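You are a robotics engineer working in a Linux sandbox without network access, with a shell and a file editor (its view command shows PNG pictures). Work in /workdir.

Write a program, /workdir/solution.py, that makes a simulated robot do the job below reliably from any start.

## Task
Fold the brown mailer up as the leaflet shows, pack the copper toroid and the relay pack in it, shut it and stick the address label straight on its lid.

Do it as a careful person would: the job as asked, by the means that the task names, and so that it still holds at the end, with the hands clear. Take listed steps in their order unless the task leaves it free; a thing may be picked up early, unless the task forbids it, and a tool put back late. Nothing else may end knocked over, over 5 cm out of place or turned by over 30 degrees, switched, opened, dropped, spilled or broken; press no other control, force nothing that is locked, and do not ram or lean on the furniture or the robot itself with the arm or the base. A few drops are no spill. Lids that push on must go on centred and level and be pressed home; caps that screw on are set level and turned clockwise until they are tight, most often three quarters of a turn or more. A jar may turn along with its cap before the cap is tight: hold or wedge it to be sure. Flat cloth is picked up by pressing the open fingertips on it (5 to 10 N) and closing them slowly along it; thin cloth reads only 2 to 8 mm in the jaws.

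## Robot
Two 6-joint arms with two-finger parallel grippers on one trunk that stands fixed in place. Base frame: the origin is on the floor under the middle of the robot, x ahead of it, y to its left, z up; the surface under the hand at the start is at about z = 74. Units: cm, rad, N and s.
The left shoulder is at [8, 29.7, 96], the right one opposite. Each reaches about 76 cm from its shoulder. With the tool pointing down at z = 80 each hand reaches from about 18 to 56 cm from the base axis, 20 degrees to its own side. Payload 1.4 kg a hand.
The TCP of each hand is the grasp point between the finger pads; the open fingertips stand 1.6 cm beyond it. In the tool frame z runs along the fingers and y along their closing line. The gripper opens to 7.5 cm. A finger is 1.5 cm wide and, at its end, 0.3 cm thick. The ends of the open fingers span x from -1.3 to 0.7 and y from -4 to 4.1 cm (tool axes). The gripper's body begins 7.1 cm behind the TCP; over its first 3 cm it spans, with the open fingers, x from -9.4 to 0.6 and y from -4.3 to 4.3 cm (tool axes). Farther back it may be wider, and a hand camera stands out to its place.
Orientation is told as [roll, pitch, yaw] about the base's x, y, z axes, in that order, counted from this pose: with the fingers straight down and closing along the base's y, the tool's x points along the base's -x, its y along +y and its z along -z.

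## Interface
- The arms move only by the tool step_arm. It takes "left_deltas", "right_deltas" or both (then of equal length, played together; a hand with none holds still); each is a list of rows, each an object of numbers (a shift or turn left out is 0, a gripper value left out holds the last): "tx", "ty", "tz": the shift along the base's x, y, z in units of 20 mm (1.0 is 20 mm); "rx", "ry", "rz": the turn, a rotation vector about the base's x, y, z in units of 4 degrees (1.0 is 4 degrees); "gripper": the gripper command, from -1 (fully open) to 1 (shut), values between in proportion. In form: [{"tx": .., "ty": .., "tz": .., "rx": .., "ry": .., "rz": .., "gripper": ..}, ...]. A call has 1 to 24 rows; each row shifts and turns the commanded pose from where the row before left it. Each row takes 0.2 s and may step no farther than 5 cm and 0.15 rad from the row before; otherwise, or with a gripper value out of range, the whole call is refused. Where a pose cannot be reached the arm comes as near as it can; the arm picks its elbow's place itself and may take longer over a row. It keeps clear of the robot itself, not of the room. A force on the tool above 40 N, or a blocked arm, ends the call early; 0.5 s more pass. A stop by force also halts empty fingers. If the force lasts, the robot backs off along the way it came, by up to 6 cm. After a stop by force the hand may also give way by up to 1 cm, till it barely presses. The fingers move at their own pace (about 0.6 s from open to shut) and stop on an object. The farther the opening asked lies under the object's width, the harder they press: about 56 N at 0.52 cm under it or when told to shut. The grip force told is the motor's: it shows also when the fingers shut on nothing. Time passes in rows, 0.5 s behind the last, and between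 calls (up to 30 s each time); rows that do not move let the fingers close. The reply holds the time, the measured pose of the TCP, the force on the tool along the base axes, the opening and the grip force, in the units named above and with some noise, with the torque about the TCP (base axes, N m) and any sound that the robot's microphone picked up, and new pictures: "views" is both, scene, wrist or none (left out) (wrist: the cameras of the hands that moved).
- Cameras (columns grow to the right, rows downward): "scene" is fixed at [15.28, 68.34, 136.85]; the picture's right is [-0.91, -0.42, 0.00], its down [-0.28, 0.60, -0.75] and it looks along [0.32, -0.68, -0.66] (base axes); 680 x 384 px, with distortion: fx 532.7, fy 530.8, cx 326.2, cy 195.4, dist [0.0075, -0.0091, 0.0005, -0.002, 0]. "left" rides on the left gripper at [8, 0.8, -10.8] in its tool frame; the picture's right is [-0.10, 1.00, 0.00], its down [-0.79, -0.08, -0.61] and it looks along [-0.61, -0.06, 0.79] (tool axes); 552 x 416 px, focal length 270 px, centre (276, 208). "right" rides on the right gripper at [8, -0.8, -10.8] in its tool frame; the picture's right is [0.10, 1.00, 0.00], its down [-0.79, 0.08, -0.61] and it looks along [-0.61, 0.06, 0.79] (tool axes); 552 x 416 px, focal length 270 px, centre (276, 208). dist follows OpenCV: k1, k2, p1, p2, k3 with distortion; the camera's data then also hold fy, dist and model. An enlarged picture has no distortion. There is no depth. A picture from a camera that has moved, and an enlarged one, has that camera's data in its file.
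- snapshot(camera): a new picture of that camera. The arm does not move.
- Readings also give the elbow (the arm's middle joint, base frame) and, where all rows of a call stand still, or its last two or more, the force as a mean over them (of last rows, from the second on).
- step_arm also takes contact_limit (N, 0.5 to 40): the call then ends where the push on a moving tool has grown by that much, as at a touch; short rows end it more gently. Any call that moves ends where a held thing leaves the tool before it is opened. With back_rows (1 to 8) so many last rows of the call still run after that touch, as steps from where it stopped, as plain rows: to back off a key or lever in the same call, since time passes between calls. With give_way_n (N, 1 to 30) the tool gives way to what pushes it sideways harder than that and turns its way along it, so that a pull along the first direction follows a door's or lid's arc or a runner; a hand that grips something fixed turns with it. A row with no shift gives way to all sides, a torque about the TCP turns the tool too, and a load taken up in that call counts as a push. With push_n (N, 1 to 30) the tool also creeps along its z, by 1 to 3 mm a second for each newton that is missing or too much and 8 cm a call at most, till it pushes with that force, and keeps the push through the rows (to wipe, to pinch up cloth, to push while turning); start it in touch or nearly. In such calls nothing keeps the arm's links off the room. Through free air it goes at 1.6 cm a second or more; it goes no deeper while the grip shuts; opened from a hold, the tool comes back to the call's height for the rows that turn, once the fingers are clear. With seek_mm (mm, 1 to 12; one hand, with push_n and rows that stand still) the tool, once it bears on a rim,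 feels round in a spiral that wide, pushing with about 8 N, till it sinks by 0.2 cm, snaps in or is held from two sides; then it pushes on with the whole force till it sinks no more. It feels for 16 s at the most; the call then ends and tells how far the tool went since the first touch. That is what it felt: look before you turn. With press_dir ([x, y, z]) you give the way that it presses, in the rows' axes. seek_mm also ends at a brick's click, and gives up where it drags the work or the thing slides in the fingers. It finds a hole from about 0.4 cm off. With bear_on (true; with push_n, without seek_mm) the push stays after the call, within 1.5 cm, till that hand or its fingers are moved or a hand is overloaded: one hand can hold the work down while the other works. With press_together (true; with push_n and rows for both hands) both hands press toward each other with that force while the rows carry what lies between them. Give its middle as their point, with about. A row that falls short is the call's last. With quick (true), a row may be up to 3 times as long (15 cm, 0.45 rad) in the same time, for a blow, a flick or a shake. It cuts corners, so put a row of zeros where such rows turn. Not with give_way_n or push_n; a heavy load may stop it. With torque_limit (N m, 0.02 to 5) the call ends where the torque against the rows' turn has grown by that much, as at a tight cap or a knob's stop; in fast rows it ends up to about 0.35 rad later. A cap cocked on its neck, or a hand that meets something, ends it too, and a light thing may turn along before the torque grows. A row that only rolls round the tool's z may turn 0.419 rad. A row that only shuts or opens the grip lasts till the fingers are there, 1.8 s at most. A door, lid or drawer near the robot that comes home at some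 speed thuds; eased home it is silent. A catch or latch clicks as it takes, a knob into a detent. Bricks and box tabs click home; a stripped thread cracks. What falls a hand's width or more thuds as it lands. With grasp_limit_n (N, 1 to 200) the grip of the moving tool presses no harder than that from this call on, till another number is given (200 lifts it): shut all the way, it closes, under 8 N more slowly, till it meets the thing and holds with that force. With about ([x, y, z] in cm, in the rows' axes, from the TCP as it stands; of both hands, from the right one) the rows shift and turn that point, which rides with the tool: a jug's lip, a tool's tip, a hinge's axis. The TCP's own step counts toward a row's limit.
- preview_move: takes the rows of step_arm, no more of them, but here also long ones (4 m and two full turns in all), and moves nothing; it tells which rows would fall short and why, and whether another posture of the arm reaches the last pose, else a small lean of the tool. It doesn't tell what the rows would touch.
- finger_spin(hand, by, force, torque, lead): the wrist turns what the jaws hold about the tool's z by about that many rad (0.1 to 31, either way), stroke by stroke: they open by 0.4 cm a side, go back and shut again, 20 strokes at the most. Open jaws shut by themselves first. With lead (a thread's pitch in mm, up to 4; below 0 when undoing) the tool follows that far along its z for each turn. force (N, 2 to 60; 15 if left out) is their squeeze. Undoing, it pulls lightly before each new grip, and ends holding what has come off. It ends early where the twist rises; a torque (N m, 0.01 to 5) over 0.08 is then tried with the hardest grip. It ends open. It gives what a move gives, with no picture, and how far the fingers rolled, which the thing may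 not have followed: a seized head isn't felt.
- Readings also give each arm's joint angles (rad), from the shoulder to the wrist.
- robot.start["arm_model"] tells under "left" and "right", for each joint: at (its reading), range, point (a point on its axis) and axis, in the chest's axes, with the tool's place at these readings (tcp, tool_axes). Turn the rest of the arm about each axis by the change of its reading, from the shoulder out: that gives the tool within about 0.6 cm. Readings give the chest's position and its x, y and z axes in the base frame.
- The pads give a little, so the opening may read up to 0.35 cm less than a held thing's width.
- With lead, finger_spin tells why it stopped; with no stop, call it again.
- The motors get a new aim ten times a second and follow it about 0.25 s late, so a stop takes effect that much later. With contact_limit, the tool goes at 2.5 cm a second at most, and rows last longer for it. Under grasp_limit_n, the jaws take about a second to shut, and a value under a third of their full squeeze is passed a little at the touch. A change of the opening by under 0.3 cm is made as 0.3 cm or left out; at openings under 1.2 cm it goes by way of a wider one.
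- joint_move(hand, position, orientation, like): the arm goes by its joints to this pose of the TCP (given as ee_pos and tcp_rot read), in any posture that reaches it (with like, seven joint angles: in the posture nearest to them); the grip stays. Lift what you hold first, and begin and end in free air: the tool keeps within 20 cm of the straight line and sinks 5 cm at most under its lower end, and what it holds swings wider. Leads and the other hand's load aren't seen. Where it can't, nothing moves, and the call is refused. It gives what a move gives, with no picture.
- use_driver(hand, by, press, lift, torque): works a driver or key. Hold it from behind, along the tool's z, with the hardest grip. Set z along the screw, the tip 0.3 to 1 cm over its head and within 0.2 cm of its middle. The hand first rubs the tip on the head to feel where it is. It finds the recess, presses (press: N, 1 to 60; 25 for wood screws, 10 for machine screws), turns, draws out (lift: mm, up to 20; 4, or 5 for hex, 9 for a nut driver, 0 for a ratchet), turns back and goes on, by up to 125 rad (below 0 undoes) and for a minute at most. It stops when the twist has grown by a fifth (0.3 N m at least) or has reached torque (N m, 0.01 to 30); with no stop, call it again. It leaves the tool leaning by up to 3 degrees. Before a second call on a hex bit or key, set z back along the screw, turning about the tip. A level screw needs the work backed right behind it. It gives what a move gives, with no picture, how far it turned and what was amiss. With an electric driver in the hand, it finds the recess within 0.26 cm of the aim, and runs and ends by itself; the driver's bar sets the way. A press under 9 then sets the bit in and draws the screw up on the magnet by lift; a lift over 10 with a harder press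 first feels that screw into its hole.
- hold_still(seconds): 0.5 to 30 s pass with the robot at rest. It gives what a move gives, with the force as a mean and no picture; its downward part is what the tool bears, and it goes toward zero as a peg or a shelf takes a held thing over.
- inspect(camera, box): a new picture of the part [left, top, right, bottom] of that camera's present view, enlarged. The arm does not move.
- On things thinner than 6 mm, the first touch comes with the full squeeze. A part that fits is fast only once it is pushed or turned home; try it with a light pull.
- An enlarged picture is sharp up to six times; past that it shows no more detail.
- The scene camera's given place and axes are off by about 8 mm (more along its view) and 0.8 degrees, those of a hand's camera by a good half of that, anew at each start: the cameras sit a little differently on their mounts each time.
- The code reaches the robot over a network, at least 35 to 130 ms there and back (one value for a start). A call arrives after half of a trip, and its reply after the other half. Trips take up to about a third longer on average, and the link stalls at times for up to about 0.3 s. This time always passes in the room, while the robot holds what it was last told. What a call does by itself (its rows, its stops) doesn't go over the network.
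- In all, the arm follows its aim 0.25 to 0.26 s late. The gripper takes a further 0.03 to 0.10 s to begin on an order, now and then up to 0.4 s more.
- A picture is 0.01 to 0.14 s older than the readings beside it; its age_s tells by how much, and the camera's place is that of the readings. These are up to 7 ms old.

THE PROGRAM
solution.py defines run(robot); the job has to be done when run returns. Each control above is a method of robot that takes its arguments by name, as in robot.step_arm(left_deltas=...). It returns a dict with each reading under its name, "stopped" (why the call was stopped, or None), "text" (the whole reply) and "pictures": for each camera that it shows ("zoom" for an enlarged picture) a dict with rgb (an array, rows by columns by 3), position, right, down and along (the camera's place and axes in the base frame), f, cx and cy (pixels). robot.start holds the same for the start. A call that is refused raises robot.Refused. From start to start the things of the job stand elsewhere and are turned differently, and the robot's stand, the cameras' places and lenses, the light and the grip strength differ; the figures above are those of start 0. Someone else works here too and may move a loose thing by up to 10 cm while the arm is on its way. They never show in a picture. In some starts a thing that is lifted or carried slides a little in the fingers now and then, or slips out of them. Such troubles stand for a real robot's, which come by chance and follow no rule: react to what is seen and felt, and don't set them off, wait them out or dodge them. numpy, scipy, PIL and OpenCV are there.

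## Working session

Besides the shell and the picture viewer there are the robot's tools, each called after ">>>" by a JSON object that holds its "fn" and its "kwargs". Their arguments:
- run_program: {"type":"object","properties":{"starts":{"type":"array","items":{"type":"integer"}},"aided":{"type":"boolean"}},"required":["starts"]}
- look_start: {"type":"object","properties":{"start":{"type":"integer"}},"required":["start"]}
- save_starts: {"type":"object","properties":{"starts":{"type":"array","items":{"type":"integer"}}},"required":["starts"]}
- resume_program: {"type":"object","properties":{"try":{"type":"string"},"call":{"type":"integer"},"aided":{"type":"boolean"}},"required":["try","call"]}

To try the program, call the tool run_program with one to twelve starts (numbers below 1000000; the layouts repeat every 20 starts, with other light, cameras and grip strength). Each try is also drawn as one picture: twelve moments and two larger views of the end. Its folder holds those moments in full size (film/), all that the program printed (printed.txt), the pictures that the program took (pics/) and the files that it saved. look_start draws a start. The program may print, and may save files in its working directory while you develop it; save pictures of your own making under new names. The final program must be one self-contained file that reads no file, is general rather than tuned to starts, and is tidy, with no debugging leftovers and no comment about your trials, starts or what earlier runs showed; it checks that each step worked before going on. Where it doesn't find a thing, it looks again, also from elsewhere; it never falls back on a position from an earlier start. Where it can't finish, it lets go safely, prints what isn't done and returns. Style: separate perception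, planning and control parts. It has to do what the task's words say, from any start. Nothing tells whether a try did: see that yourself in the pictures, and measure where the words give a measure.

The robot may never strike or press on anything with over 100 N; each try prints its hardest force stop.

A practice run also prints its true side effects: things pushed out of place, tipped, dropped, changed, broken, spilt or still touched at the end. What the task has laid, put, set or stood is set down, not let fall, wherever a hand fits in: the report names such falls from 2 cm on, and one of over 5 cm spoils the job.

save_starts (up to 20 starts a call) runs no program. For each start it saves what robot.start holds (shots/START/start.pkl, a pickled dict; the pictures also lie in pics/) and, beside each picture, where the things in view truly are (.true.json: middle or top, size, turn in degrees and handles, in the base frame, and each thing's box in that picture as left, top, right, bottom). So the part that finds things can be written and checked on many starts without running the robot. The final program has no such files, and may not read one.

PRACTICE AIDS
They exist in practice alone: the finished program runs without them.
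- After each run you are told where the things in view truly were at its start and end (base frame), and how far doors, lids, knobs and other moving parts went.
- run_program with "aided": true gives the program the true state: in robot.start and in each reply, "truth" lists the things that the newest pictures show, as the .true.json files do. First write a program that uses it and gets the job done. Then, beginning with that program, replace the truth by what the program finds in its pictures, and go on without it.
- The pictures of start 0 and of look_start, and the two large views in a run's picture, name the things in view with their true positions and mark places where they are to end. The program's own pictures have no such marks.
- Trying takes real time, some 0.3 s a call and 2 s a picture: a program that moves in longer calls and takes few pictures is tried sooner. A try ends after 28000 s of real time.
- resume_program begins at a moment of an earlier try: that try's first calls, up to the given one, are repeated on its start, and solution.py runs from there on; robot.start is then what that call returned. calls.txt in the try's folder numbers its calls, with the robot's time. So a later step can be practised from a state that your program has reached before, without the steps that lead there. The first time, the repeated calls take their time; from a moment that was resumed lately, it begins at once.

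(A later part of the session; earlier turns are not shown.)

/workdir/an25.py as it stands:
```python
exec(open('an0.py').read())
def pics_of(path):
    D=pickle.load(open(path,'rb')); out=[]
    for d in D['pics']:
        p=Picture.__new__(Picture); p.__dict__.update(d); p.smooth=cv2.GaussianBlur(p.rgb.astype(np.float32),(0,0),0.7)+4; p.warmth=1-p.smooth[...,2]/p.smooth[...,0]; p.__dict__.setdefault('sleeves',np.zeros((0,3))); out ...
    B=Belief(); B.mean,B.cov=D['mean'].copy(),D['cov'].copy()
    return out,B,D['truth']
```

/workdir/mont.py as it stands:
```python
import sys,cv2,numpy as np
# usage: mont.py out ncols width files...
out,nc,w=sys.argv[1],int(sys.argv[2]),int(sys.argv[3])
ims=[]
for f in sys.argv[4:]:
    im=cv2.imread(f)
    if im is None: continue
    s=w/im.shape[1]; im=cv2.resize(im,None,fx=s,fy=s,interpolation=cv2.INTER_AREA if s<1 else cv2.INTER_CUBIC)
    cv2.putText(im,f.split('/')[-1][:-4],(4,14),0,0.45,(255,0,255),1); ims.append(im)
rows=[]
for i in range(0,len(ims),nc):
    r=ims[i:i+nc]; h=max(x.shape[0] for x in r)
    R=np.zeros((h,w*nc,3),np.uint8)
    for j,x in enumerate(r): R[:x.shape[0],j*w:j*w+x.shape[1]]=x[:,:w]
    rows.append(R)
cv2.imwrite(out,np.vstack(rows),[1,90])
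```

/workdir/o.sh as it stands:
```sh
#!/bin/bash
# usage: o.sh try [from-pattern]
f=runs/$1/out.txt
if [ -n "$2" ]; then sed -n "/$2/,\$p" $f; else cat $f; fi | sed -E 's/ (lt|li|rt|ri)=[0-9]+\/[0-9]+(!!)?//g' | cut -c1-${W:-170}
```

```bash
cd /workdir && cat src/30_reach.py src/32_routes.py; ls runs/142_start115 | grep -E "6[67][0-9]" | head -30; ls runs/142_start116 | grep -E "6[45][0-9]" | head -30; grep -n "652" runs/142_start116/out.txt | cut -c1-600
```

```text
# ---------------------------------------------------------------- planning: what the arms can reach

WRIST = vec(-4.4, 0, -16.62)  # where the last two joints' axes meet, in the tool frame


def _between(a, b, count):
    return [np.asarray(a) + (np.asarray(b) - np.asarray(a)) * share for share in np.linspace(0, 1, count)]


def finger_section(back):
    """A finger's extent along the tool's x, and its thickness, so far behind its tip."""
    return -0.55 - 0.87 * back, 0.6, np.interp(back, [0, 2.6, 7], [0.28, 0.65, 2.1])


def _finger_balls():
    balls = []
    for back in (0.3, 1.1, 2.1, 3.3, 4.7, 6.2, 7.7):
        low, high, thickness = finger_section(back)
        radius = max(thickness / 2, 0.3)
        balls += [(x, thickness / 2, TIP - back, radius)
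                  for x in np.linspace(low + radius, high - radius, 2 + int((high - low) / 2.2))]
    balls.append((-8.6, 1.1, -6.3, 1.15))
    return np.vstack([np.array(balls) * [1, side, 1, 1] for side in (-1, 1)])


# Balls that cover a hand with shut fingers (x, y, z in the tool frame, and radius); the fingers' come first, their racks' last.
FINGER_BALLS = len(_finger_balls())
HAND_BALLS = np.vstack(
    [_finger_balls()] + [(x, y, -8.2, 1.0) for x in (-8.6, -5.9, -3.2, -0.4) for y in (-3.5, -1.2, 1.2, 3.5)]
    + [(-4.4, 0, -12.5, 3.3), (*WRIST, 4.0)] + _between((1.5, 0, -11.7, 0.9), (8.7, 0, -11.7, 1.7), 4)
    + [(-8.4, -4.8, -8.2, 0.7), (-0.6, 4.8, -8.2, 0.7)])
JAW_SIDES = np.r_[np.sign(HAND_BALLS[:FINGER_BALLS, 1]), np.zeros(len(HAND_BALLS) - FINGER_BALLS - 2), 1, -1]


class Postures:
    """Closed-form joint angles of one arm for an array of tool poses, and balls that cover the arm."""

    UPPER, FORE, FORE_SKEW, LINK = 26.4, 25.22, rad(13.76), 7.39

    def __init__(self, kinematics, tools, widths=0.0):
        side = -SIDES[kinematics.hand]
        column, shoulder_z = kinematics.points[0], kinematics.points[1, 2]
        axes, origin = tools[..., :3, :3], tools[..., :3, 3]
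        wrist = origin + axes @ WRIST
        away = (wrist - column) * [1, 1, 0]
        distance = np.linalg.norm(away, axis=-1)
        out = away / distance[..., None]
        across = np.cross(Z, out)
        dot = lambda a, b: np.sum(a * b, -1)
        in_plane = lambda angle: out * np.sin(angle)[..., None] + Z * np.cos(angle)[..., None]
        along = axes[..., 2]
        dip = (np.arctan2(dot(along, out), along[..., 2]) + rad(80)) % rad(360) - rad(80)
        link, knuckle = in_plane(dip), in_plane(dip + rad(90))
        r, z = distance - self.LINK * np.sin(dip) - 2.0, wrist[..., 2] - self.LINK * np.cos(dip) - shoulder_z
        bend = np.arccos(np.clip((r ** 2 + z ** 2 - self.UPPER ** 2 - self.FORE ** 2) / (2 * self.UPPER * self.FORE), -1, 1))
        lift = np.arctan2(r, z) - np.arctan2(self.FORE * np.sin(bend), self.UPPER + self.FORE * np.cos(bend))
        elbow = bend + self.FORE_SKEW
        spin = np.arctan2(-side * dot(axes[..., 0], np.cross(along, knuckle)), dot(axes[..., 0], knuckle))
        self.q = np.stack([-side * np.arctan2(out[..., 1], out[..., 0]), lift, elbow, dip - lift - elbow,
                           np.arccos(np.clip(-side * dot(along, across), -1, 1)), spin], -1)
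        low, high = kinematics.limits.T
        self.margin = np.minimum(np.minimum(self.q - low, high - self.q).min(-1), bend - rad(33))

        fourth, fore = wrist - self.LINK * link, in_plane(lift + bend)
        arm = (_between(fourth - 24 * fore, fourth - 5 * fore, 6) + [fourth - 1.1 * across, fourth + 1.1 * across]
               + _between(fourth + 2 * link - 5.2 * knuckle, wrist - 6.2 * knuckle, 3))
        own = HAND_BALLS[:, :3] + (np.asarray(widths)[..., None] / 2 * JAW_SIDES)[..., None] * Y
        hand = origin[..., None, :] + own @ np.swapaxes(axes, -1, -2)
        self.centres = np.concatenate([hand, np.stack(arm, -2)], -2)
        self.radii = np.r_[HAND_BALLS[:, 3], [3.0] * 6, [4.3] * 2, [3.7] * 3]


def clearance(a, b, radii):
    """Least distance between two sets of balls; leading axes broadcast."""
    apart = np.linalg.norm(a[..., :, None, :] - b[..., None, :, :], axis=-1)
    return (apart - radii[:, None] - radii[None, :]).min((-1, -2))


TIP_CORNERS = np.array([(x, y, TIP) for x in (-0.55, 0.6) for y in (-0.28, 0.28)])
ARM_GAP = 1.5


def tip_corner(axes, direction):
    """The corner of the shut fingertips that lies farthest along a direction."""
    return TIP_CORNERS[np.argmax(TIP_CORNERS @ axes.T @ direction)]


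class Block:
    """An obstacle: a box with a pose and half sizes."""

    def __init__(self, place, half):
        self.place, self.half = place, np.asarray(half, float)

    def distance(self, points):
        beyond = np.abs(apply(inv(self.place), points)) - self.half
        return np.linalg.norm(np.maximum(beyond, 0), axis=-1) + np.minimum(beyond.max(-1), 0)


class Room:
    """What the arms have to keep clear of."""

    BEAM = Block(pose((0, 0, 81)), (16.6, 43, 5.3))

    def __init__(self, kinematics, belief):
        self.kinematics, self.belief, self.things = kinematics, belief, {}
        self.caution = 0.0  # more distance to keep from the robot itself, after it has refused a move

    def without(self, *names):
        room = copy.copy(self)
        room.things = {name: thing for name, thing in self.things.items() if name not in names}
        return room

    def postures(self, hand, tools, widths=0.0):
        return Postures(self.kinematics[hand], np.asarray(tools), widths)

    def commanded(self, hand, steps):
        """The postures that the motors are sent to for these steps: off by the arm's errors, and farther in a push."""
        arm, tools = self.kinematics[hand], []
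        for step, q in zip(steps, self.postures(hand, [step.target for step in steps]).q):
            tool = step.target if step.force is None else arm.chain(q + arm.lead(q, step.force, step.at))[0]
            tools.append(twisted(tool, -self.belief.arm_error(hand, error_basis(arm, q, 0))))
        return self.postures(hand, tools, [step.width or 0 for step in steps])

    def body_leeway(self, hand, postures):
        """For each posture, how far (cm) it stays from the robot's body and from the joints' limits."""
        centres, radii, own = postures.centres, postures.radii, slice(len(HAND_BALLS))
        column = np.linalg.norm((centres[..., own, :] - self.kinematics[hand].points[0])[..., :2], axis=-1)
        return np.minimum.reduce([(self.BEAM.distance(centres) - radii).min(-1), (column - radii[own] - 8).min(-1),
                                  deg(postures.margin) / 5])

    def leeway(self, hand, postures, card=None):
        """The same, with the table, the things on it and these points of card counted in."""
        centres, radii, body = postures.centres, postures.radii, slice(FINGER_BALLS, None)
        gaps = [self.body_leeway(hand, postures), (centres[..., body, 2] - radii[body] - TABLE_Z).min(-1)]
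        gaps += [(block.distance(centres) - radii).min(-1) for block in self.things.values()]
        if card is not None and len(card):
            gaps.append((cKDTree(card).query(centres, distance_upper_bound=9)[0] - radii).min(-1))
        return np.minimum.reduce(gaps)

    def allows(self, hand, stroke, card, margin=0.4):
        """Whether a hand can go through these steps."""
        postures = self.postures(hand, [step.target for step in stroke], [step.width or 0 for step in stroke])
        return (self.leeway(hand, postures, card).min() > margin
                and self.body_leeway(hand, self.commanded(hand, stroke)).min() > 0.6 + self.caution)
def rest_pose(hand, height=94.0):
    """A place for a hand that has nothing to do."""
    side = -SIDES[hand]
    return pose((36, 30 * side, height), aimed(Z - 0.2 * X, -X + 0.3 * side * Y))


def sweep(room, route, stride, turn):
    """Tool poses of both hands on the way through a list of joint angles, in steps of a given size."""
    stages = []
    for start, end in zip(route, route[1:]):
        poses = lambda share: {hand: room.kinematics[hand].chain(start[hand] + share * (end[hand] - start[hand]))[0] for hand in HANDS}
        coarse = [poses(share) for share in np.linspace(0, 1, 5)]
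        steps = np.array([gap(a[hand], b[hand]) for a, b in zip(coarse, coarse[1:]) for hand in HANDS]) / [stride, turn]
        count = max(1, math.ceil(4 * steps.max()))
        stages += [poses((i + 1) / count) for i in range(count)]
    return stages


def lifted(room, hand, tool, height):
    """Joint angles with the fingertips at least so high, as nearly over the given pose as the arm can."""
    rise = max(0.0, height - apply(tool, [0, 0, TIP])[2])
    inward = unit((room.kinematics[hand].points[0] - tool[:3, 3]) * [1, 1, 0])
    tilts = [turn_about(tool[:3, 3], np.cross(Z, inward) * rad(tilt)) @ tool for tilt in (0, 10, 20, 30, 40)]
    postures = room.postures(hand, [raised(option, rise) for option in tilts])
    return postures.q[np.argmax(postures.margin > rad(4))]


def plan_route(room, now, targets, widths, card):
    """Poses for both hands, row by row, from the present ones to the targets, clear of everything and slower where
    room is scant, and the row from which on the fingers may move; `widths` are their openings at the start and at the end."""
    goals = {**now, **targets}
    joints = lambda tools: {hand: room.postures(hand, tools[hand]).q for hand in HANDS}
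    rests = joints({hand: rest_pose(hand) for hand in HANDS})
    top = max([card[:, 2].max()] + [TABLE_Z + 2]) + 2.5

    def candidates(now, goals):
        start, end = joints(now), joints(goals)
        yield [start, end]
        for height in (top, top + 4, top + 9):
            up, over = ({hand: lifted(room, hand, tools[hand], height) if hand in targets else start[hand]
                         for hand in HANDS} for tools in (now, goals))
            yield [start, up, end]
            yield [start, over, end]
            yield [start, up, over, end]
            for hand in targets if len(targets) == 2 else ():
                yield [start, up, {**up, hand: over[hand]}, over, end]
            yield [start, up, {**up, **{hand: rests[hand] for hand in targets}}, over, end]

    def routes():
        """The plain ways first, then those on which a hand leaves or arrives along its fingers."""
        yield from candidates(now, goals)
        for back in (7, 13):
            for hand in targets:
                away, before = ({**tools, hand: tools[hand] @ pose(-back * Z)} for tools in (now, goals))
                yield from (route + [joints(goals)] for route in candidates(now, before))
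                yield from ([joints(now)] + route for route in candidates(away, goals))

    def leeways(tools):
        shares = np.linspace(0, 1, len(tools))
        postures = {hand: room.postures(hand, [stage[hand] for stage in tools], np.interp(shares, [0.3, 0.6], widths[hand])) for hand in HANDS}
        apart = clearance(postures["left"].centres, postures["right"].centres, postures["left"].radii)
        return np.array([room.leeway(hand, postures[hand], card) for hand in targets] + [apart - 0.5])

    def shortfall(route):
        lacks = np.maximum(needed[:, None] - leeways(sweep(room, route, 2.0, 0.15)), 0)
        return lacks.max() + 0.03 * lacks.sum()

    def bent(route, lack):
        """The route with its corners shifted at random, for as long as that gives more room."""
        random = np.random.default_rng(0)
        route = route[:1] + [{hand: a[hand] + (b[hand] - a[hand]) * share for hand in HANDS} for a, b in zip(route, route[1:]) for share in (0.5, 1)]
        for _ in range(500):
            trial, hand, first = list(route), random.choice(list(targets)), random.integers(1, len(route) - 1)
            shift = random.normal(0, rad(random.choice([3, 8])), 6)
            for i in range(first, min(first + random.integers(1, 4), len(route) - 1)):
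                trial[i] = {**route[i], hand: route[i][hand] + shift}
            lack, route = min((lack, route), (shortfall(trial), trial), key=lambda pair: pair[0])
            if lack < 0.05:
                break
        return lack, route

    needed, best = np.minimum(leeways([now, goals]).min(1) - 0.15, 1.5), (np.inf, None)
    for route in routes():
        best = min(best, (shortfall(route), route), key=lambda pair: pair[0])
        if best[0] == 0:
            break
    lack, route = best if best[0] < 0.15 else bent(best[1], best[0])
    if lack > 0.8:
        raise Trouble("no clear way for the hands")
    stages = sweep(room, route, 1.2, 0.037)
    paces, rows = 1 + np.digitize(minimum_filter1d(leeways(stages).min(0), 5), [2, 3.5]), [-1]
    while rows[-1] < len(stages) - 1:
        rows.append(min(rows[-1] + paces[rows[-1] + 1], len(stages) - 1))
    return [stages[row] for row in rows[1:]], np.searchsorted(rows[1:], len(stages) // 3)


def standing_card(frame, states, without=()):
    """Points of the panels that stand clear of the table, for each of these sets of hinge angles."""
    points = np.vstack([mailer_points(angles, [name for name in PANEL_NAMES if name not in without]) for angles in states])
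    return apply(frame, points[points[:, 2] > 0.6])


def choose_hold(room, hand, frame, holds, stroke, states):
    """The first of these holds that leaves room for the other hand's stroke and for the panels it moves, or None."""
    tools, touched = np.array([hold.tool for hold in holds]), holds[0].touched
    tilt = max(state.get("tilt", 0) for state in states) * isinstance(holds[0], FrontGrip)
    states = [{**state, "tilt": 0.0} for state in states] if tilt else states
    postures = room.postures(hand, frame @ np.stack([tools, [hold.approach for hold in holds]], 1), holds[0].width)
    fit = room.leeway(hand, postures, standing_card(frame, [states[0], states[-1]], touched)).min(1) > 0.6
    fit &= room.leeway(hand, room.postures(hand, frame @ tools), standing_card(frame, states, touched)) > 0.6
    fit &= room.leeway(hand, room.postures(hand, frame @ tilted(tilt) @ tools)) > 0.6
    worker = room.commanded(OTHER[hand], [step.within(frame) for step in stroke])
    for index in np.flatnonzero(fit):
        if clearance(postures.centres[index, :, None], worker.centres, worker.radii).min() > ARM_GAP:
            pushing = room.commanded(hand, [Step(holds[index].tool, force=holds[index].force).within(frame)])
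            if min(room.body_leeway(hand, pushing).min() - 0.4, clearance(pushing.centres, worker.centres, worker.radii).min() - ARM_GAP) > room.caution:
                return holds[index]
    return None
k663_label.pkl
k677_look.pkl
s663_label_right.jpg
s671_pinched.jpg
s677_look_left.jpg
s678_trouble.jpg
k642_look.pkl
k645_label.pkl
k649_label.pkl
k651_label.pkl
s642_look_left.jpg
s645_label_left.jpg
s649_label_left.jpg
s651_label_left.jpg
s653_trouble.jpg
254:   [652] right hand out of reach, approached as far as the arm can: row 1 (row 1: the arm would meet the other arm; sho
```

```bash
cd /workdir && python3 mont.py v/a.jpg 3 600 runs/142_start115/s677_look_left.jpg runs/142_start115/s678_trouble.jpg runs/142_start116/s651_label_left.jpg runs/142_start116/s653_trouble.jpg runs/142_start116/s642_look_left.jpg runs/142_start116/s645_label_left.jpg; grep -n "would meet" runs/142_start116/log.txt | head -3 | cut -c1-700
```

```text
(no output)
```

View /workdir/v/a.jpg

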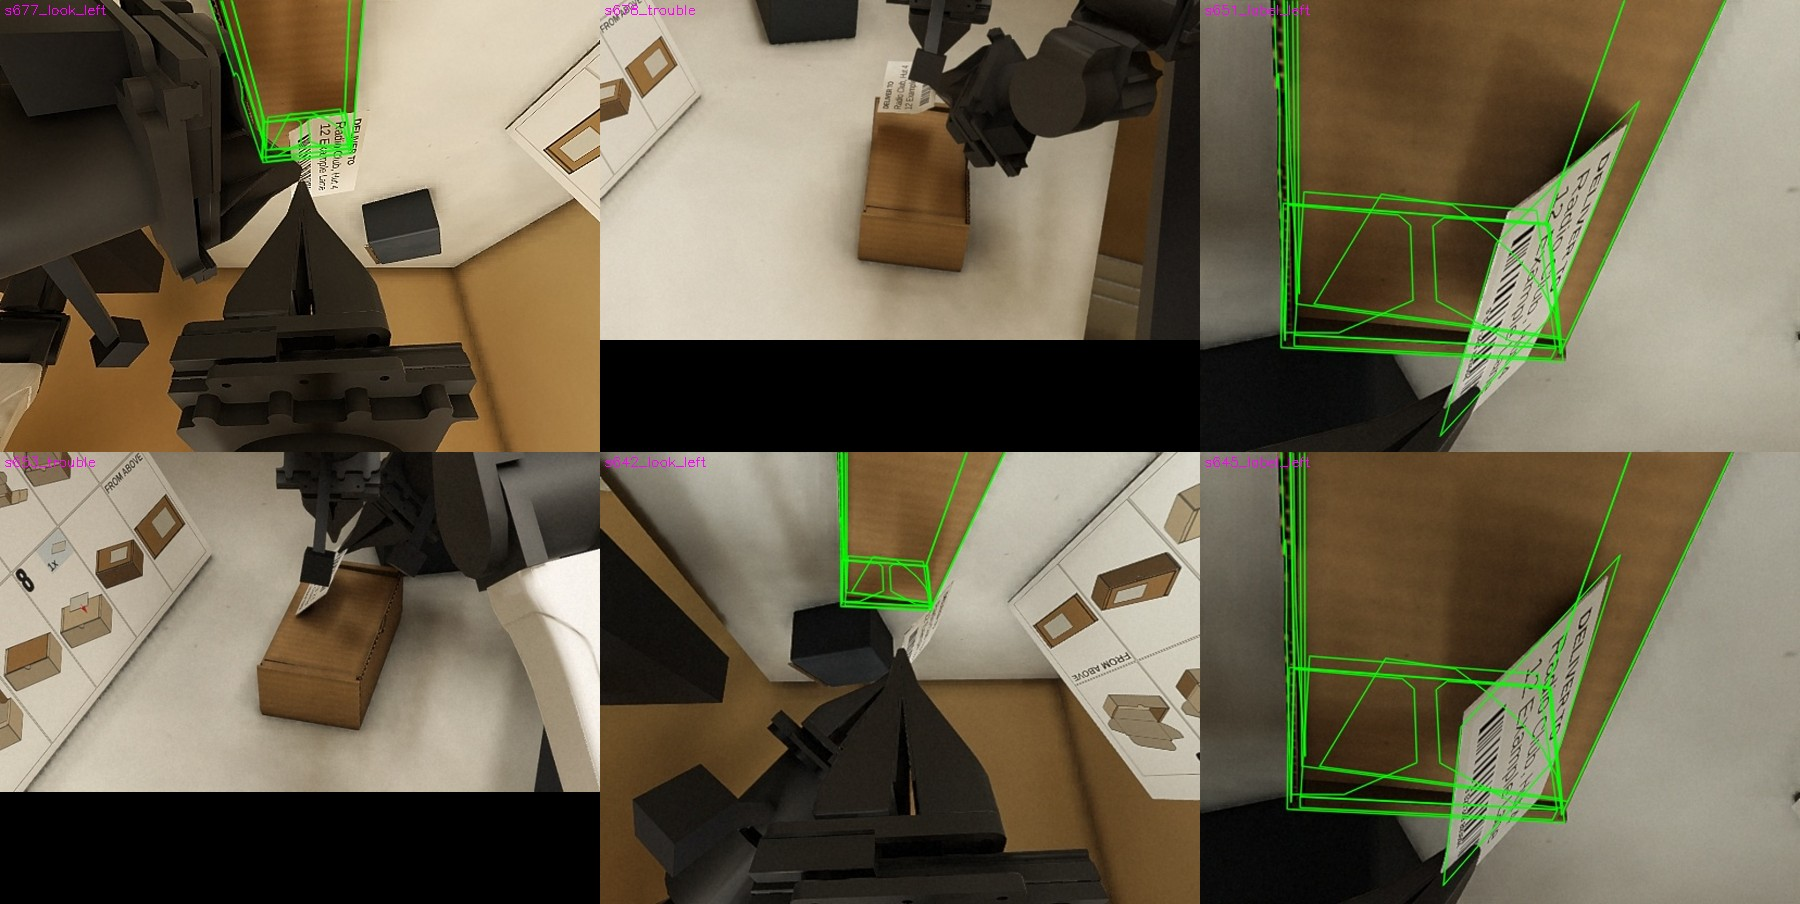

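```bash
cd /workdir && for t in runs/142_start1*; do n=$(basename $t); echo "== $n"; ./o.sh $n "TASK label" | grep -E "label left|label right|hovering|laid|  left\[" | cut -c1-120 | tail -n +2; done 2>&1 | head -120; cat src/21_survey.py | sed -n '/^def label_contrast/,$p;/^def fit_label/,/^def find_label/p' | head -80
```

```text
== 142_start102
  label right [ 27.65 -36.3   81.88 -92.72] [26.7, -36.8, 81.6] -93.0 0
  label left [ 39.22 -12.62  82.68 -85.14] [38.3, -13.3, 82.7] -85.0 49
     hovering[696] r tip [ 3.9  0.1 10. ] w 0.00 f [5.0, 1.2, -3.4] turn 2.4 
  label left [ 39.32 -12.54  82.78 -86.38] [38.3, -13.3, 82.8] -86.0 49
     hovering[700] r tip [ 3.8  0.1 10.2] w 0.00 f [5.4, -1.0, -3.3] turn 0.2 
     laid[704] r tip [ 3.9 -0.9  6.3] w 0.00 f [1.6, -1.9, 4.2]  
     left[710] r tip [ 3.8 -4.9  9.7] w 0.95 f [-1.2, -2.7, -3.4]  lid=91 back=91 tuck=88 rg=88 front=89 lg=90
  label left [ 38.69 -12.94  79.82 -89.35] [37.9, -13.4, 79.8] -89.0 3
== 142_start103
  label right [  43.91  -40.9    81.8  -122.15] [42.9, -42.1, 81.6] -123.0 0
  label left [ 38.15   1.19  82.47 -93.16] [37.9, 0.0, 82.5] -95.0 39
     hovering[613] r tip [ 1.1 -0.9  9.7] w 0.00 f [-1.3, 0.6, 3.1] turn -2.9 
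  label left [ 38.37   1.26  82.48 -90.57] [38.1, 0.1, 82.5] -92.0 39
     hovering[615] r tip [ 1.1 -0.7  9.7] w 0.00 f [1.3, 6.3, -2.3] turn 0.0 
     laid[618] r tip [ 1.3 -1.2  6.3] w 0.00 f [0.8, 1.0, 3.8]  
     left[621] r tip [ 1.1 -5.1  9.9] w 0.91 f [1.8, -0.9, -4.1]  lid=91 back=91 tuck=88 front=89 rg=89 lg=92
  label left [ 38.11   1.09  79.78 -91.41] [37.9, -0.1, 79.8] -93.0 3
== 142_start107
  label right [  42.51  -35.01   81.92 -110.57] [40.9, -35.9, 81.6] -113.0 0
  label left [ 39.84   1.8   82.08 -90.61] [38.9, 1.1, 82.6] -93.0 8
     hovering[695] r tip [ 1.1 -0.9  9.1] w 0.02 f [1.0, 0.2, 2.4] turn -3.1 
  label left [ 39.57   2.07  82.25 -87.43] [38.7, 1.3, 82.7] -89.0 8
     hovering[698] r tip [ 1.1 -1.1  9.3] w 0.02 f [1.0, 3.6, -3.5] turn -0.5 
     laid[702] r tip [ 1.4 -1.2  6.4] w 0.02 f [-0.6, -3.2, 4.3]  
     left[707] r tip [ 1.4 -5.2  9.4] w 1.03 f [2.4, 2.4, -3.7]  lid=91 back=91 front=89 tuck=88 lg=90 rg=88
  label left [ 39.49   1.78  79.79 -88.41] [38.6, 0.9, 79.8] -90.0 3
== 142_start109
  label right [ 41.32 -36.44  81.7  -95.58] [42.4, -36.0, 81.6] -95.0 0
  label left [ 38.33   4.82  82.54 -92.11] [38.7, 5.4, 82.5] -92.0 40
     hovering[714] r tip [-1.7 -0.7  9.6] w 0.00 f [0.2, 0.0, 3.6] turn -3.3 
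  label left [ 38.49   4.75  82.36 -89.46] [38.8, 5.2, 82.1] -89.0 41
     hovering[717] r tip [-1.3 -0.6  9.4] w 0.00 f [0.7, 8.9, -4.0] turn 0.0 
     laid[720] r tip [-1.4 -0.7  6.3] w 0.00 f [1.4, -1.5, 3.4]  
     left[723] r tip [-1.4 -4.9  9.8] w 1.02 f [1.5, -2.5, -4.9]  lid=91 back=91 lg=89 tuck=88 front=89 rg=88
  label left [ 38.61   4.72  79.79 -86.5 ] [39.0, 5.2, 79.8] -86.0 3
== 142_start111
  label right [ 41.83 -40.48  81.92 -58.68] [43.9, -39.9, 81.6] -58.0 0
  label left [ 38.97  -7.11  82.74 -77.04] [40.4, -7.2, 82.4] -74.0 37
     hovering[707] r tip [ 3.9 -0.8  9.4] w 0.00 f [-0.3, -0.5, 4.0] turn 1.0 
     laid[712] r tip [ 3.6 -1.1  6.3] w 0.00 f [2.5, -1.0, 5.7]  
     left[717] r tip [ 3.8 -4.9  9.6] w 1.00 f [2.0, -1.4, -7.8]  lid=91 back=91 tuck=88 front=89 rg=88 lg=89
== 142_start112
  label right [  31.92  -43.28   81.68 -107.05] [32.5, -43.5, 81.6] -109.0 0
  label left [ 38.38  -3.86  82.13 -82.16] [39.1, -4.0, 82.8] -84.0 15
     hovering[655] r tip [ 1.3 -0.9  9.1] w 0.02 f [-1.3, -3.5, 4.6] turn 1.9 
  label left [ 38.12  -3.84  81.98 -83.58] [38.9, -4.0, 82.4] -85.0 20
     hovering[659] r tip [ 1.2 -1.1  9. ] w 0.02 f [1.1, -0.2, 3.9] turn 0.2 
     laid[664] r tip [ 1.2 -1.3  6.3] w 0.02 f [-0.2, -2.4, 4.7]  
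     left[669] r tip [ 1.4 -5.2 10. ] w 1.04 f [2.5, -0.1, -2.6]  lid=91 back=91 tuck=88 lg=90 front=89 rg=88
  label left [ 37.97  -3.69  79.79 -84.6 ] [38.8, -3.9, 79.7] -85.0 3
== 142_start113
  label right [ 43.85 -32.22  81.73 -76.54] [43.1, -32.5, 81.6] -77.0 0
  label left [ 39.25   1.26  82.36 -93.31] [38.7, 1.3, 82.3] -94.0 38
     hovering[650] r tip [ 1.4 -1.   9.1] w 0.00 f [-1.4, -7.0, 2.1] turn -3.8 
  label left [ 39.17   2.44  82.46 -89.69] [38.5, 1.9, 82.3] -90.0 39
     hovering[652] r tip [ 1.  -1.1  9.2] w 0.00 f [1.0, 7.1, -3.6] turn 0.0 
     laid[657] r tip [ 1.1 -0.9  6.9] w 0.00 f [0.1, -0.5, 4.5]  
     left[662] r tip [ 1.1 -5.2  9.6] w 1.05 f [2.7, 0.9, -4.6]  lid=91 back=91 tuck=88 front=89 lg=89 rg=89
  label left [ 39.16   2.19  79.79 -96.65] [38.4, 1.9, 79.7] -97.0 3
== 142_start114
  label right [  57.22  -29.42   81.77 -108.9 ] [57.9, -29.0, 81.6] -109.0 0
  label left [ 38.49  -0.96  82.52 -93.71] [38.8, -0.5, 83.2] -94.0 9
     hovering[560] r tip [ 1.2 -1.   9.4] w 0.03 f [0.0, 1.3, 3.3] turn -3.1 
  label left [ 38.38  -0.52  82.44 -90.64] [38.7, -0.2, 83.0] -90.0 9
     hovering[563] r tip [ 1.  -1.   9.3] w 0.03 f [1.0, 6.6, -3.8] turn 0.0 
     laid[569] r tip [ 1.2 -1.1  6.4] w 0.03 f [0.5, 0.7, 4.4]  
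     left[574] r tip [ 1.3 -5.   9.7] w 1.01 f [2.7, 0.1, -4.1]  lid=91 back=91 front=89 tuck=88 lg=89 rg=88
  label left [ 38.23  -0.57  79.81 -90.68] [38.5, -0.4, 79.7] -91.0 3
== 142_start115
  label right [ 55.26 -34.85  81.74 -56.59] [54.0, -36.1, 81.6] -58.0 0
== 142_start116
  label right [ 27.33 -44.9   81.6  -68.  ] [26.5, -45.5, 81.6] -69.0 0
  label left [ 38.5  -21.06  83.13 -85.18] [37.9, -22.4, 83.1] -88.0 49
     hovering[645] r tip [ 3.8 -0.  10.1] w 0.00 f [2.1, -3.1, 1.6] turn 9.5 
  label left [ 38.93 -21.08  83.14 -89.08] [38.2, -22.2, 83.1] -94.0 50
     hovering[649] r tip [ 3.5  0.2 10.4] w 0.00 f [-5.3, -1.1, -0.6] turn 2.9 
  label left [ 38.94 -21.61  82.87 -90.94] [38.2, -22.9, 82.8] -97.0 50
     hovering[651] r tip [ 4.   0.1 10.2] w 0.00 f [-3.0, -3.9, -0.9] turn 1.2 
  label left None [33.7, -31.5, 90.7] 16.0 93
== 142_start117
  label right [  37.58  -36.84   81.76 -106.09] [38.1, -37.2, 81.6] -107.0 0
  label left [ 38.21  -7.24  82.42 -83.19] [38.6, -7.4, 82.7] -84.0 30
     hovering[599] r tip [ 1.2 -0.8  9.6] w 0.01 f [1.7, -0.5, 2.2] turn 2.9 
  label left [ 38.34  -7.28  82.66 -86.  ] [38.7, -7.5, 82.8] -87.0 32
     hovering[603] r tip [ 1.2 -0.7  9.8] w 0.01 f [-1.6, 0.2, -5.3] turn -0.2 
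     laid[609] r tip [ 1.4 -1.2  6.5] w 0.01 f [-0.4, -3.1, 2.4]  
     left[613] r tip [ 1.5 -5.2  9.5] w 1.02 f [4.4, -0.3, -6.3]  lid=91 back=91 tuck=88 front=89 lg=90 rg=88
  label left [ 37.98  -7.46  79.78 -86.56] [38.3, -7.8, 79.7] -86.0 3
== 142_start119
  label right [ 32.73 -39.93  81.66 -52.95] [34.3, -40.2, 81.6] -53.0 0
  label left [ 38.93 -12.37  82.95 -71.74] [40.6, -13.1, 82.8] -72.0 46
     hovering[685] r tip [ 3.9 -0.1  9.8] w 0.00 f [0.8, -1.4, -5.1] turn 5.0 
  label left [ 39.   -12.3   82.85 -74.9 ] [40.7, -13.0, 82.6] -75.0 46
     hovering[688] r tip [ 3.8 -0.1  9.8] w 0.00 f [0.7, -1.8, -5.9] turn 0.2 
     laid[691] r tip [ 3.8 -1.   6.1] w 0.00 f [1.7, 0.5, 4.8]  
     left[696] r tip [ 3.8 -4.9  9.4] w 0.99 f [0.4, -1.5, -5.7]  lid=91 back=91 tuck=88 front=89 rg=88 lg=89
  label left [ 38.64 -12.79  79.76 -78.66] [40.3, -13.1, 79.8] -78.0 3
def fit_label(picture, frame, freedom=None):
    """Shifts and turns the label's pose within its plane until its edges lie on steps from white to a darker ground; returns
    the pose and the share of its outline that does. It is also free in its "range" from the camera, or in its "pitch"."""
    sight = frame[:3, 3] - picture.pose[:3, 3]
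    image = np.log(white_paper(picture, np.linalg.norm(sight)))
    image[own_gripper(picture)] = np.nan
    sides = [(sign * out * LABEL_HALF + share * along * LABEL_HALF, sign * out) for out, along in ((X, Y), (Y, X))
             for sign in (-1, 1) for share in np.linspace(-0.9, 0.9, int(5 * LABEL_HALF @ along))]
    points, outward = map(np.array, zip(*sides))

    def moved(state):
        flat = frame @ level(*state[:3], 0)
        return flat @ turn_about(np.zeros(3), 2.5 * state[3] * X) if freedom == "pitch" else pose(sight * state[3]) @ flat

    def steps(state, apart):
        inner, outer = sample(image, picture.project(apply(moved(state), [points - apart * outward, points + apart * outward])), np.nan)
        return np.clip(np.nan_to_num(inner - outer), -0.5, 0.5)

    def score(state, apart):
        return sum(steps(state, apart * share).mean() for share in (0.35, 0.7, 1))

    def climbed(state):
        for apart in (1.6, 0.8, 0.4, 0.2, 0.1, 0.05):
            ranges = (0, -1, 1) if freedom and apart < 0.5 else (0,)
            moves = [np.array(move) * [1, 1, 0.25, 0.2] * apart / 3 for move in itertools.product(*[(0, -1, 1)] * 3, ranges)]
            for _ in range(8):
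                move = max(moves, key=lambda move: score(state + move, apart))
                state = state + move
                if not move.any():
                    break
        return state

    starts = (0, 0.15, 0.3) if freedom == "pitch" else (0,)
    state = max((climbed(vec(0, 0, 0, start)) for start in starts), key=lambda state: score(state, 0.2))
    return moved(state), np.mean(steps(state, 0.25) > 0.2)


def leaflet_cells(pictures):
    """The cells of the table's grid behind the dark line along the foot of the leaflet's stand."""
    sums = np.zeros((2, *TABLE_GRID.shape[:2]))
    for picture in pictures:
        line = cv2.morphologyEx(cv2.GaussianBlur(np.log(picture.colours.light), (0, 0), 0.7), cv2.MORPH_BLACKHAT, disc(3))
        clear = cv2.erode(np.uint8(~own_gripper(picture)), disc(4))
        sums += [from_above(picture, image * clear) for image in (cv2.dilate(np.minimum(line / 0.15, 1), disc(1)), 1)]
    evidence = sums[0] / (sums[1] + 0.3) * (TABLE_GRID[..., 0] > 42) * (TABLE_GRID[..., 0] < 82)
    around = np.vstack([patch((-2.5, -1), (-21, 21))] + [patch((-0.5, 1), (y, y + 8)) for y in (-30, 22)])
    foot, score = best_match(evidence, patch((0, 0.6), (-21, 21)), around, range(-40, 41))
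    behind, along, _ = np.moveaxis(apply(inv(foot), TABLE_GRID), -1, 0)
    return (score > 0.3) & (np.abs(behind - 10) < 10) & (np.abs(along) < 21.5)


class Table:
    """The table's near edge, and as obstacles the wall along its right side and whatever stands on its far half: all
    that was not seen to be bare."""

    FAR_HALF, STEEPNESS = 48, rad(68)

    def __init__(self, pictures, blank):
        self.bare, self.leaflet = np.zeros(TABLE_GRID.shape[:2], bool), leaflet_cells(pictures)
        away = cKDTree(apply(blank, BLANK)).query(TABLE_GRID, distance_upper_bound=5)[0]
        for picture in pictures:
            colours = picture.colours
            shade = cv2.GaussianBlur(np.log(colours.light), (0, 0), 0.8)
            busy = cv2.morphologyEx(shade, cv2.MORPH_GRADIENT, disc(2)) > 0.075
            plain = cv2.morphologyEx(np.uint8(from_above(picture, colours.pale & ~busy) > 0.99), cv2.MORPH_OPEN, disc(3))
            labels = cv2.connectedComponents(plain, connectivity=4)[1]
            self.bare |= np.isin(labels, np.setdiff1d(labels[away < 3], 0))
        nearest = np.where(self.bare & (away > 1), TABLE_GRID[..., 0], np.inf).min(0)[np.abs(TABLE_GRID[0, :, 1]) < 40]
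        self.edge = np.percentile(nearest[np.isfinite(nearest)], 40)
        strip = np.stack(np.meshgrid(np.arange(28, 45, 2), np.arange(-84, -55, CELL), [TABLE_Z], indexing="ij"), -1)[:, :, 0]
        pale = np.max([sample(np.float32(p.colours.pale), p.project(strip)) for p in pictures if p.source == "right"], 0) > 0.9
        self.side = np.median(np.where(pale, strip[..., 1], -56).min(1))
        self.clear((away < 2) | (TABLE_GRID[..., 0] < self.FAR_HALF) | (np.abs(TABLE_GRID[..., 1]) > 50))

    def clear(self, cells):
        """Counts these cells as bare."""
        self.bare = (self.bare | cells) & ~self.leaflet
        labels = cv2.connectedComponents(np.uint8(self.bare), connectivity=4)[1]
        taken = cv2.morphologyEx(np.uint8(labels != labels[0, 0]), cv2.MORPH_OPEN, disc(3))
        outside, inside = (cv2.distanceTransform(mask, cv2.DIST_L2, 5) for mask in (1 - taken, taken))
```

```bash
cd /workdir && grep -n "def \|^class " src/21_survey.py; sed -n '/^def vantage/,/^def vantages/p' src/37_places.py
```

```text
7:def from_above(picture, image, height=0.0):
13:def best_match(evidence, inside, around, yaws=range(0, 360, 4)):
31:def beside(points, near, far):
39:def find_blank(pictures):
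46:class Item:
49:    def __init__(self, name, half, outline, colour):
54:    def block(self, frame):
57:    def sightings(self, picture, floor=TABLE_Z):
78:    def find(self, pictures, likely):
84:    def lies_in(self, picture, box):
98:def patch(x_range, y_range):
102:def feeder_block(label):
106:def white_paper(picture, distance):
111:def find_label(pictures, edge):
125:def own_gripper(picture):
139:def fit_label(picture, frame, freedom=None):
149:    def moved(state):
153:    def steps(state, apart):
157:    def score(state, apart):
160:    def climbed(state):
176:def leaflet_cells(pictures):
190:class Table:
196:    def __init__(self, pictures, blank):
213:    def clear(self, cells):
221:    def shows_bare(self, points):
225:    def distance(self, points):
def vantage(room, hand, target, bearings, elevations, distances, card):
    """The first pose with room for the hand from which its camera sees a point clear of the fingers; failing that, the roomiest."""
    lens = vec(8, 0, -10.8)
    tools = [placed(aimed(side * math.cos(rad(up + 16)) + Z * math.sin(rad(up + 16)), side),
                    target + distance * (side * math.cos(rad(up)) + Z * math.sin(rad(up))), lens)
             for side in map(heading, bearings) for distance in distances for up in elevations]
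    spare = room.leeway(hand, room.postures(hand, tools, OPEN), card)
    return tools[np.argmax(np.minimum(spare, 1.5))]


def vantages(room, box, angles):
```

```bash
cd /workdir && ./o.sh 142_start113 "TASK label" | cut -c1-200 | head -30; sed -n 1,200p an33.py | head -40; grep -nE "^\[?65[0-9]" runs/142_start113/log.txt | cut -c1-420 | head -20; ls runs/142_start113 | grep -E "6[56][0-9]"
```

```text
TASK label call 629 t 1345 real 1598 cpu 89
  label right [ 44.   -32.05  81.6  -76.77] [43.1, -32.5, 81.6] -77.0 0
  label right [ 43.85 -32.22  81.73 -76.54] [43.1, -32.5, 81.6] -77.0 0
     pinched[640] r tip [35.6  3.6  8.1] w 0.00 f [5.4, 0.6, -1.9]  lg=89 rg=89 lid=91
     twisted[642] r tip [35.5  3.6  8.3] w 0.00 f [-0.7, 2.0, -5.5]  
     tested[643] r tip [35.9  3.8 10.2] w 0.00 f [4.3, -2.4, -3.9]  
  look[646] box [ 38.9   3.1 -90. ] err [0.6 0.4 0. ] lid=91/94 tuck=88/80!!
  label left [ 39.25   1.26  82.36 -93.31] [38.7, 1.3, 82.3] -94.0 38
     hovering[650] r tip [ 1.4 -1.   9.1] w 0.00 f [-1.4, -7.0, 2.1] turn -3.8 
  label left [ 39.17   2.44  82.46 -89.69] [38.5, 1.9, 82.3] -90.0 39
     hovering[652] r tip [ 1.  -1.1  9.2] w 0.00 f [1.0, 7.1, -3.6] turn 0.0 
     laid[657] r tip [ 1.1 -0.9  6.9] w 0.00 f [0.1, -0.5, 4.5]  
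     held[661] l tip [-0.2  1.6  5.7] w 0.00 f [-3.6, -0.7, 14.8]  
     left[662] r tip [ 1.1 -5.2  9.6] w 1.05 f [2.7, 0.9, -4.6]  lid=91 back=91 tuck=88 front=89 lg=89 rg=89
  obs[668] box [ 38.9   3.1 -90. ] err [0.6 0.4 0. ] front=89/90 lid=91/94 lg=89/90 rg=89/90
TASK smoothing call 668 t 1419 real 1690 cpu 98
  look[670] box [ 38.9   3.1 -90. ] err [0.6 0.4 0. ] lid=91/94 tuck=88/80!!
  label left [ 39.16   2.19  79.79 -96.65] [38.4, 1.9, 79.7] -97.0 3
  obs[691] box [ 38.9   3.1 -90. ] err [0.6 0.4 0. ] front=89/90 lid=91/94 lg=89/90 rg=89/90
TASK None call 691 t 1469 real 1733 cpu 103
The mailer is folded, packed, shut and labelled.
exec(open('an25.py').read())
import os
np.set_printoptions(precision=2,suppress=True,linewidth=200)
F=lambda f:None if f is None else np.r_[f[:2,3],deg(yaw_of(f))].round(1)
def state(tr,n):
    st=pickle.load(open('runs/%s/cp%03d.pkl'%(tr,n),'rb')); B=Belief(); B.mean,B.cov=st['mean'],st['cov']
    R=Room({h:Kinematics(st['start'],h) for h in HANDS},B); tb=Table.__new__(Table); tb.__dict__.update(st['table']); tb.__dict__.setdefault('side',min(-58,st['label'][1,3]-24)); R.things['table']=tb; R.things['feeder']=feeder_block(st['label'])
    if 'leaflet' not in tb.__dict__:
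        cache='runs/%s/leaf.npy'%tr
        if not os.path.exists(cache):
            P=pics_of(glob.glob('runs/%s/k*_survey.pkl'%tr)[0])[0]; np.save(cache,leaflet_cells([p for p in P if p.source!='scene'][-6:]))
        tb.leaflet=np.load(cache); tb.clear(tb.bare)
    places={i:st['places'][i.name] for i in ITEMS if i.name in st['places']}
    for i,f in places.items(): R.things[i.name]=i.block(f)
    return st,R,B,places
if 0:
  for tr,n in (('119_start25',51),('119_start34',50),('119_start37',42)):
    st,R,B,places=state(tr,n)
    for h in HANDS:
        a=st['arms'][h]; print(tr,h,'mount',a['mount'][:3,3]-a['nominal_mount'][:3,3],B.mean[B.part[h]][:22])
474:651 1390.7 r7 [38.55, 6.64, 93.34] w0.00 f[-3.9, 2.7, -0.5] | [36.57, 1.26, 83.54] w0.00 f[1.0, 7.1, -3.6]
475:653 1394.6 r2 [38.55, 6.57, 93.35] w0.00 f[-3.5, 2.8, 0.1] | [36.71, 1.18, 83.22] w0.00 f[-1.9, 2.1, 4.5]
476:654 1395.6 r2 [38.55, 6.56, 93.35] w0.00 f[-3.4, 2.8, 0.5] | [36.6, 0.93, 83.1] w0.00 f[-2.1, -0.1, 2.0]
477:655 1396.7 r2 [38.55, 6.56, 93.35] w0.00 f[-4.0, 2.1, -0.9] | [36.54, 0.89, 83.03] w0.00 f[-1.6, -5.3, 1.3]
478:656 1397.7 r2 [38.55, 6.55, 93.35] w0.00 f[-4.1, 2.5, -0.8] | [36.63, 1.02, 83.14] w0.00 f[-3.4, -5.9, 2.1]
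479:657 1400.4 r10 [38.56, 6.53, 93.35] w0.00 f[-3.7, 2.3, -0.8] | [36.5, 1.32, 81.22] w0.00 f[0.1, -0.5, 4.5]
480:658 1403.2 l10 [39.98, 3.66, 83.87] w0.00 f[-9.5, 3.1, 0.5] | [36.5, 1.32, 81.21] w0.00 f[-0.6, -2.3, 4.2]
481:659 1404.2 l2 [39.98, 3.72, 83.74] w0.00 f[-8.3, 3.5, 0.4] | [36.49, 1.32, 81.21] w0.00 f[0.5, -1.2, 4.5]
cp668.pkl
k650_label.pkl
k652_label.pkl
k668_obs.pkl
s650_label_left.jpg
s652_label_left.jpg
s663_left.jpg
s668_obs_left.jpg
s668_obs_right.jpg
s668_obs_scene.jpg
```

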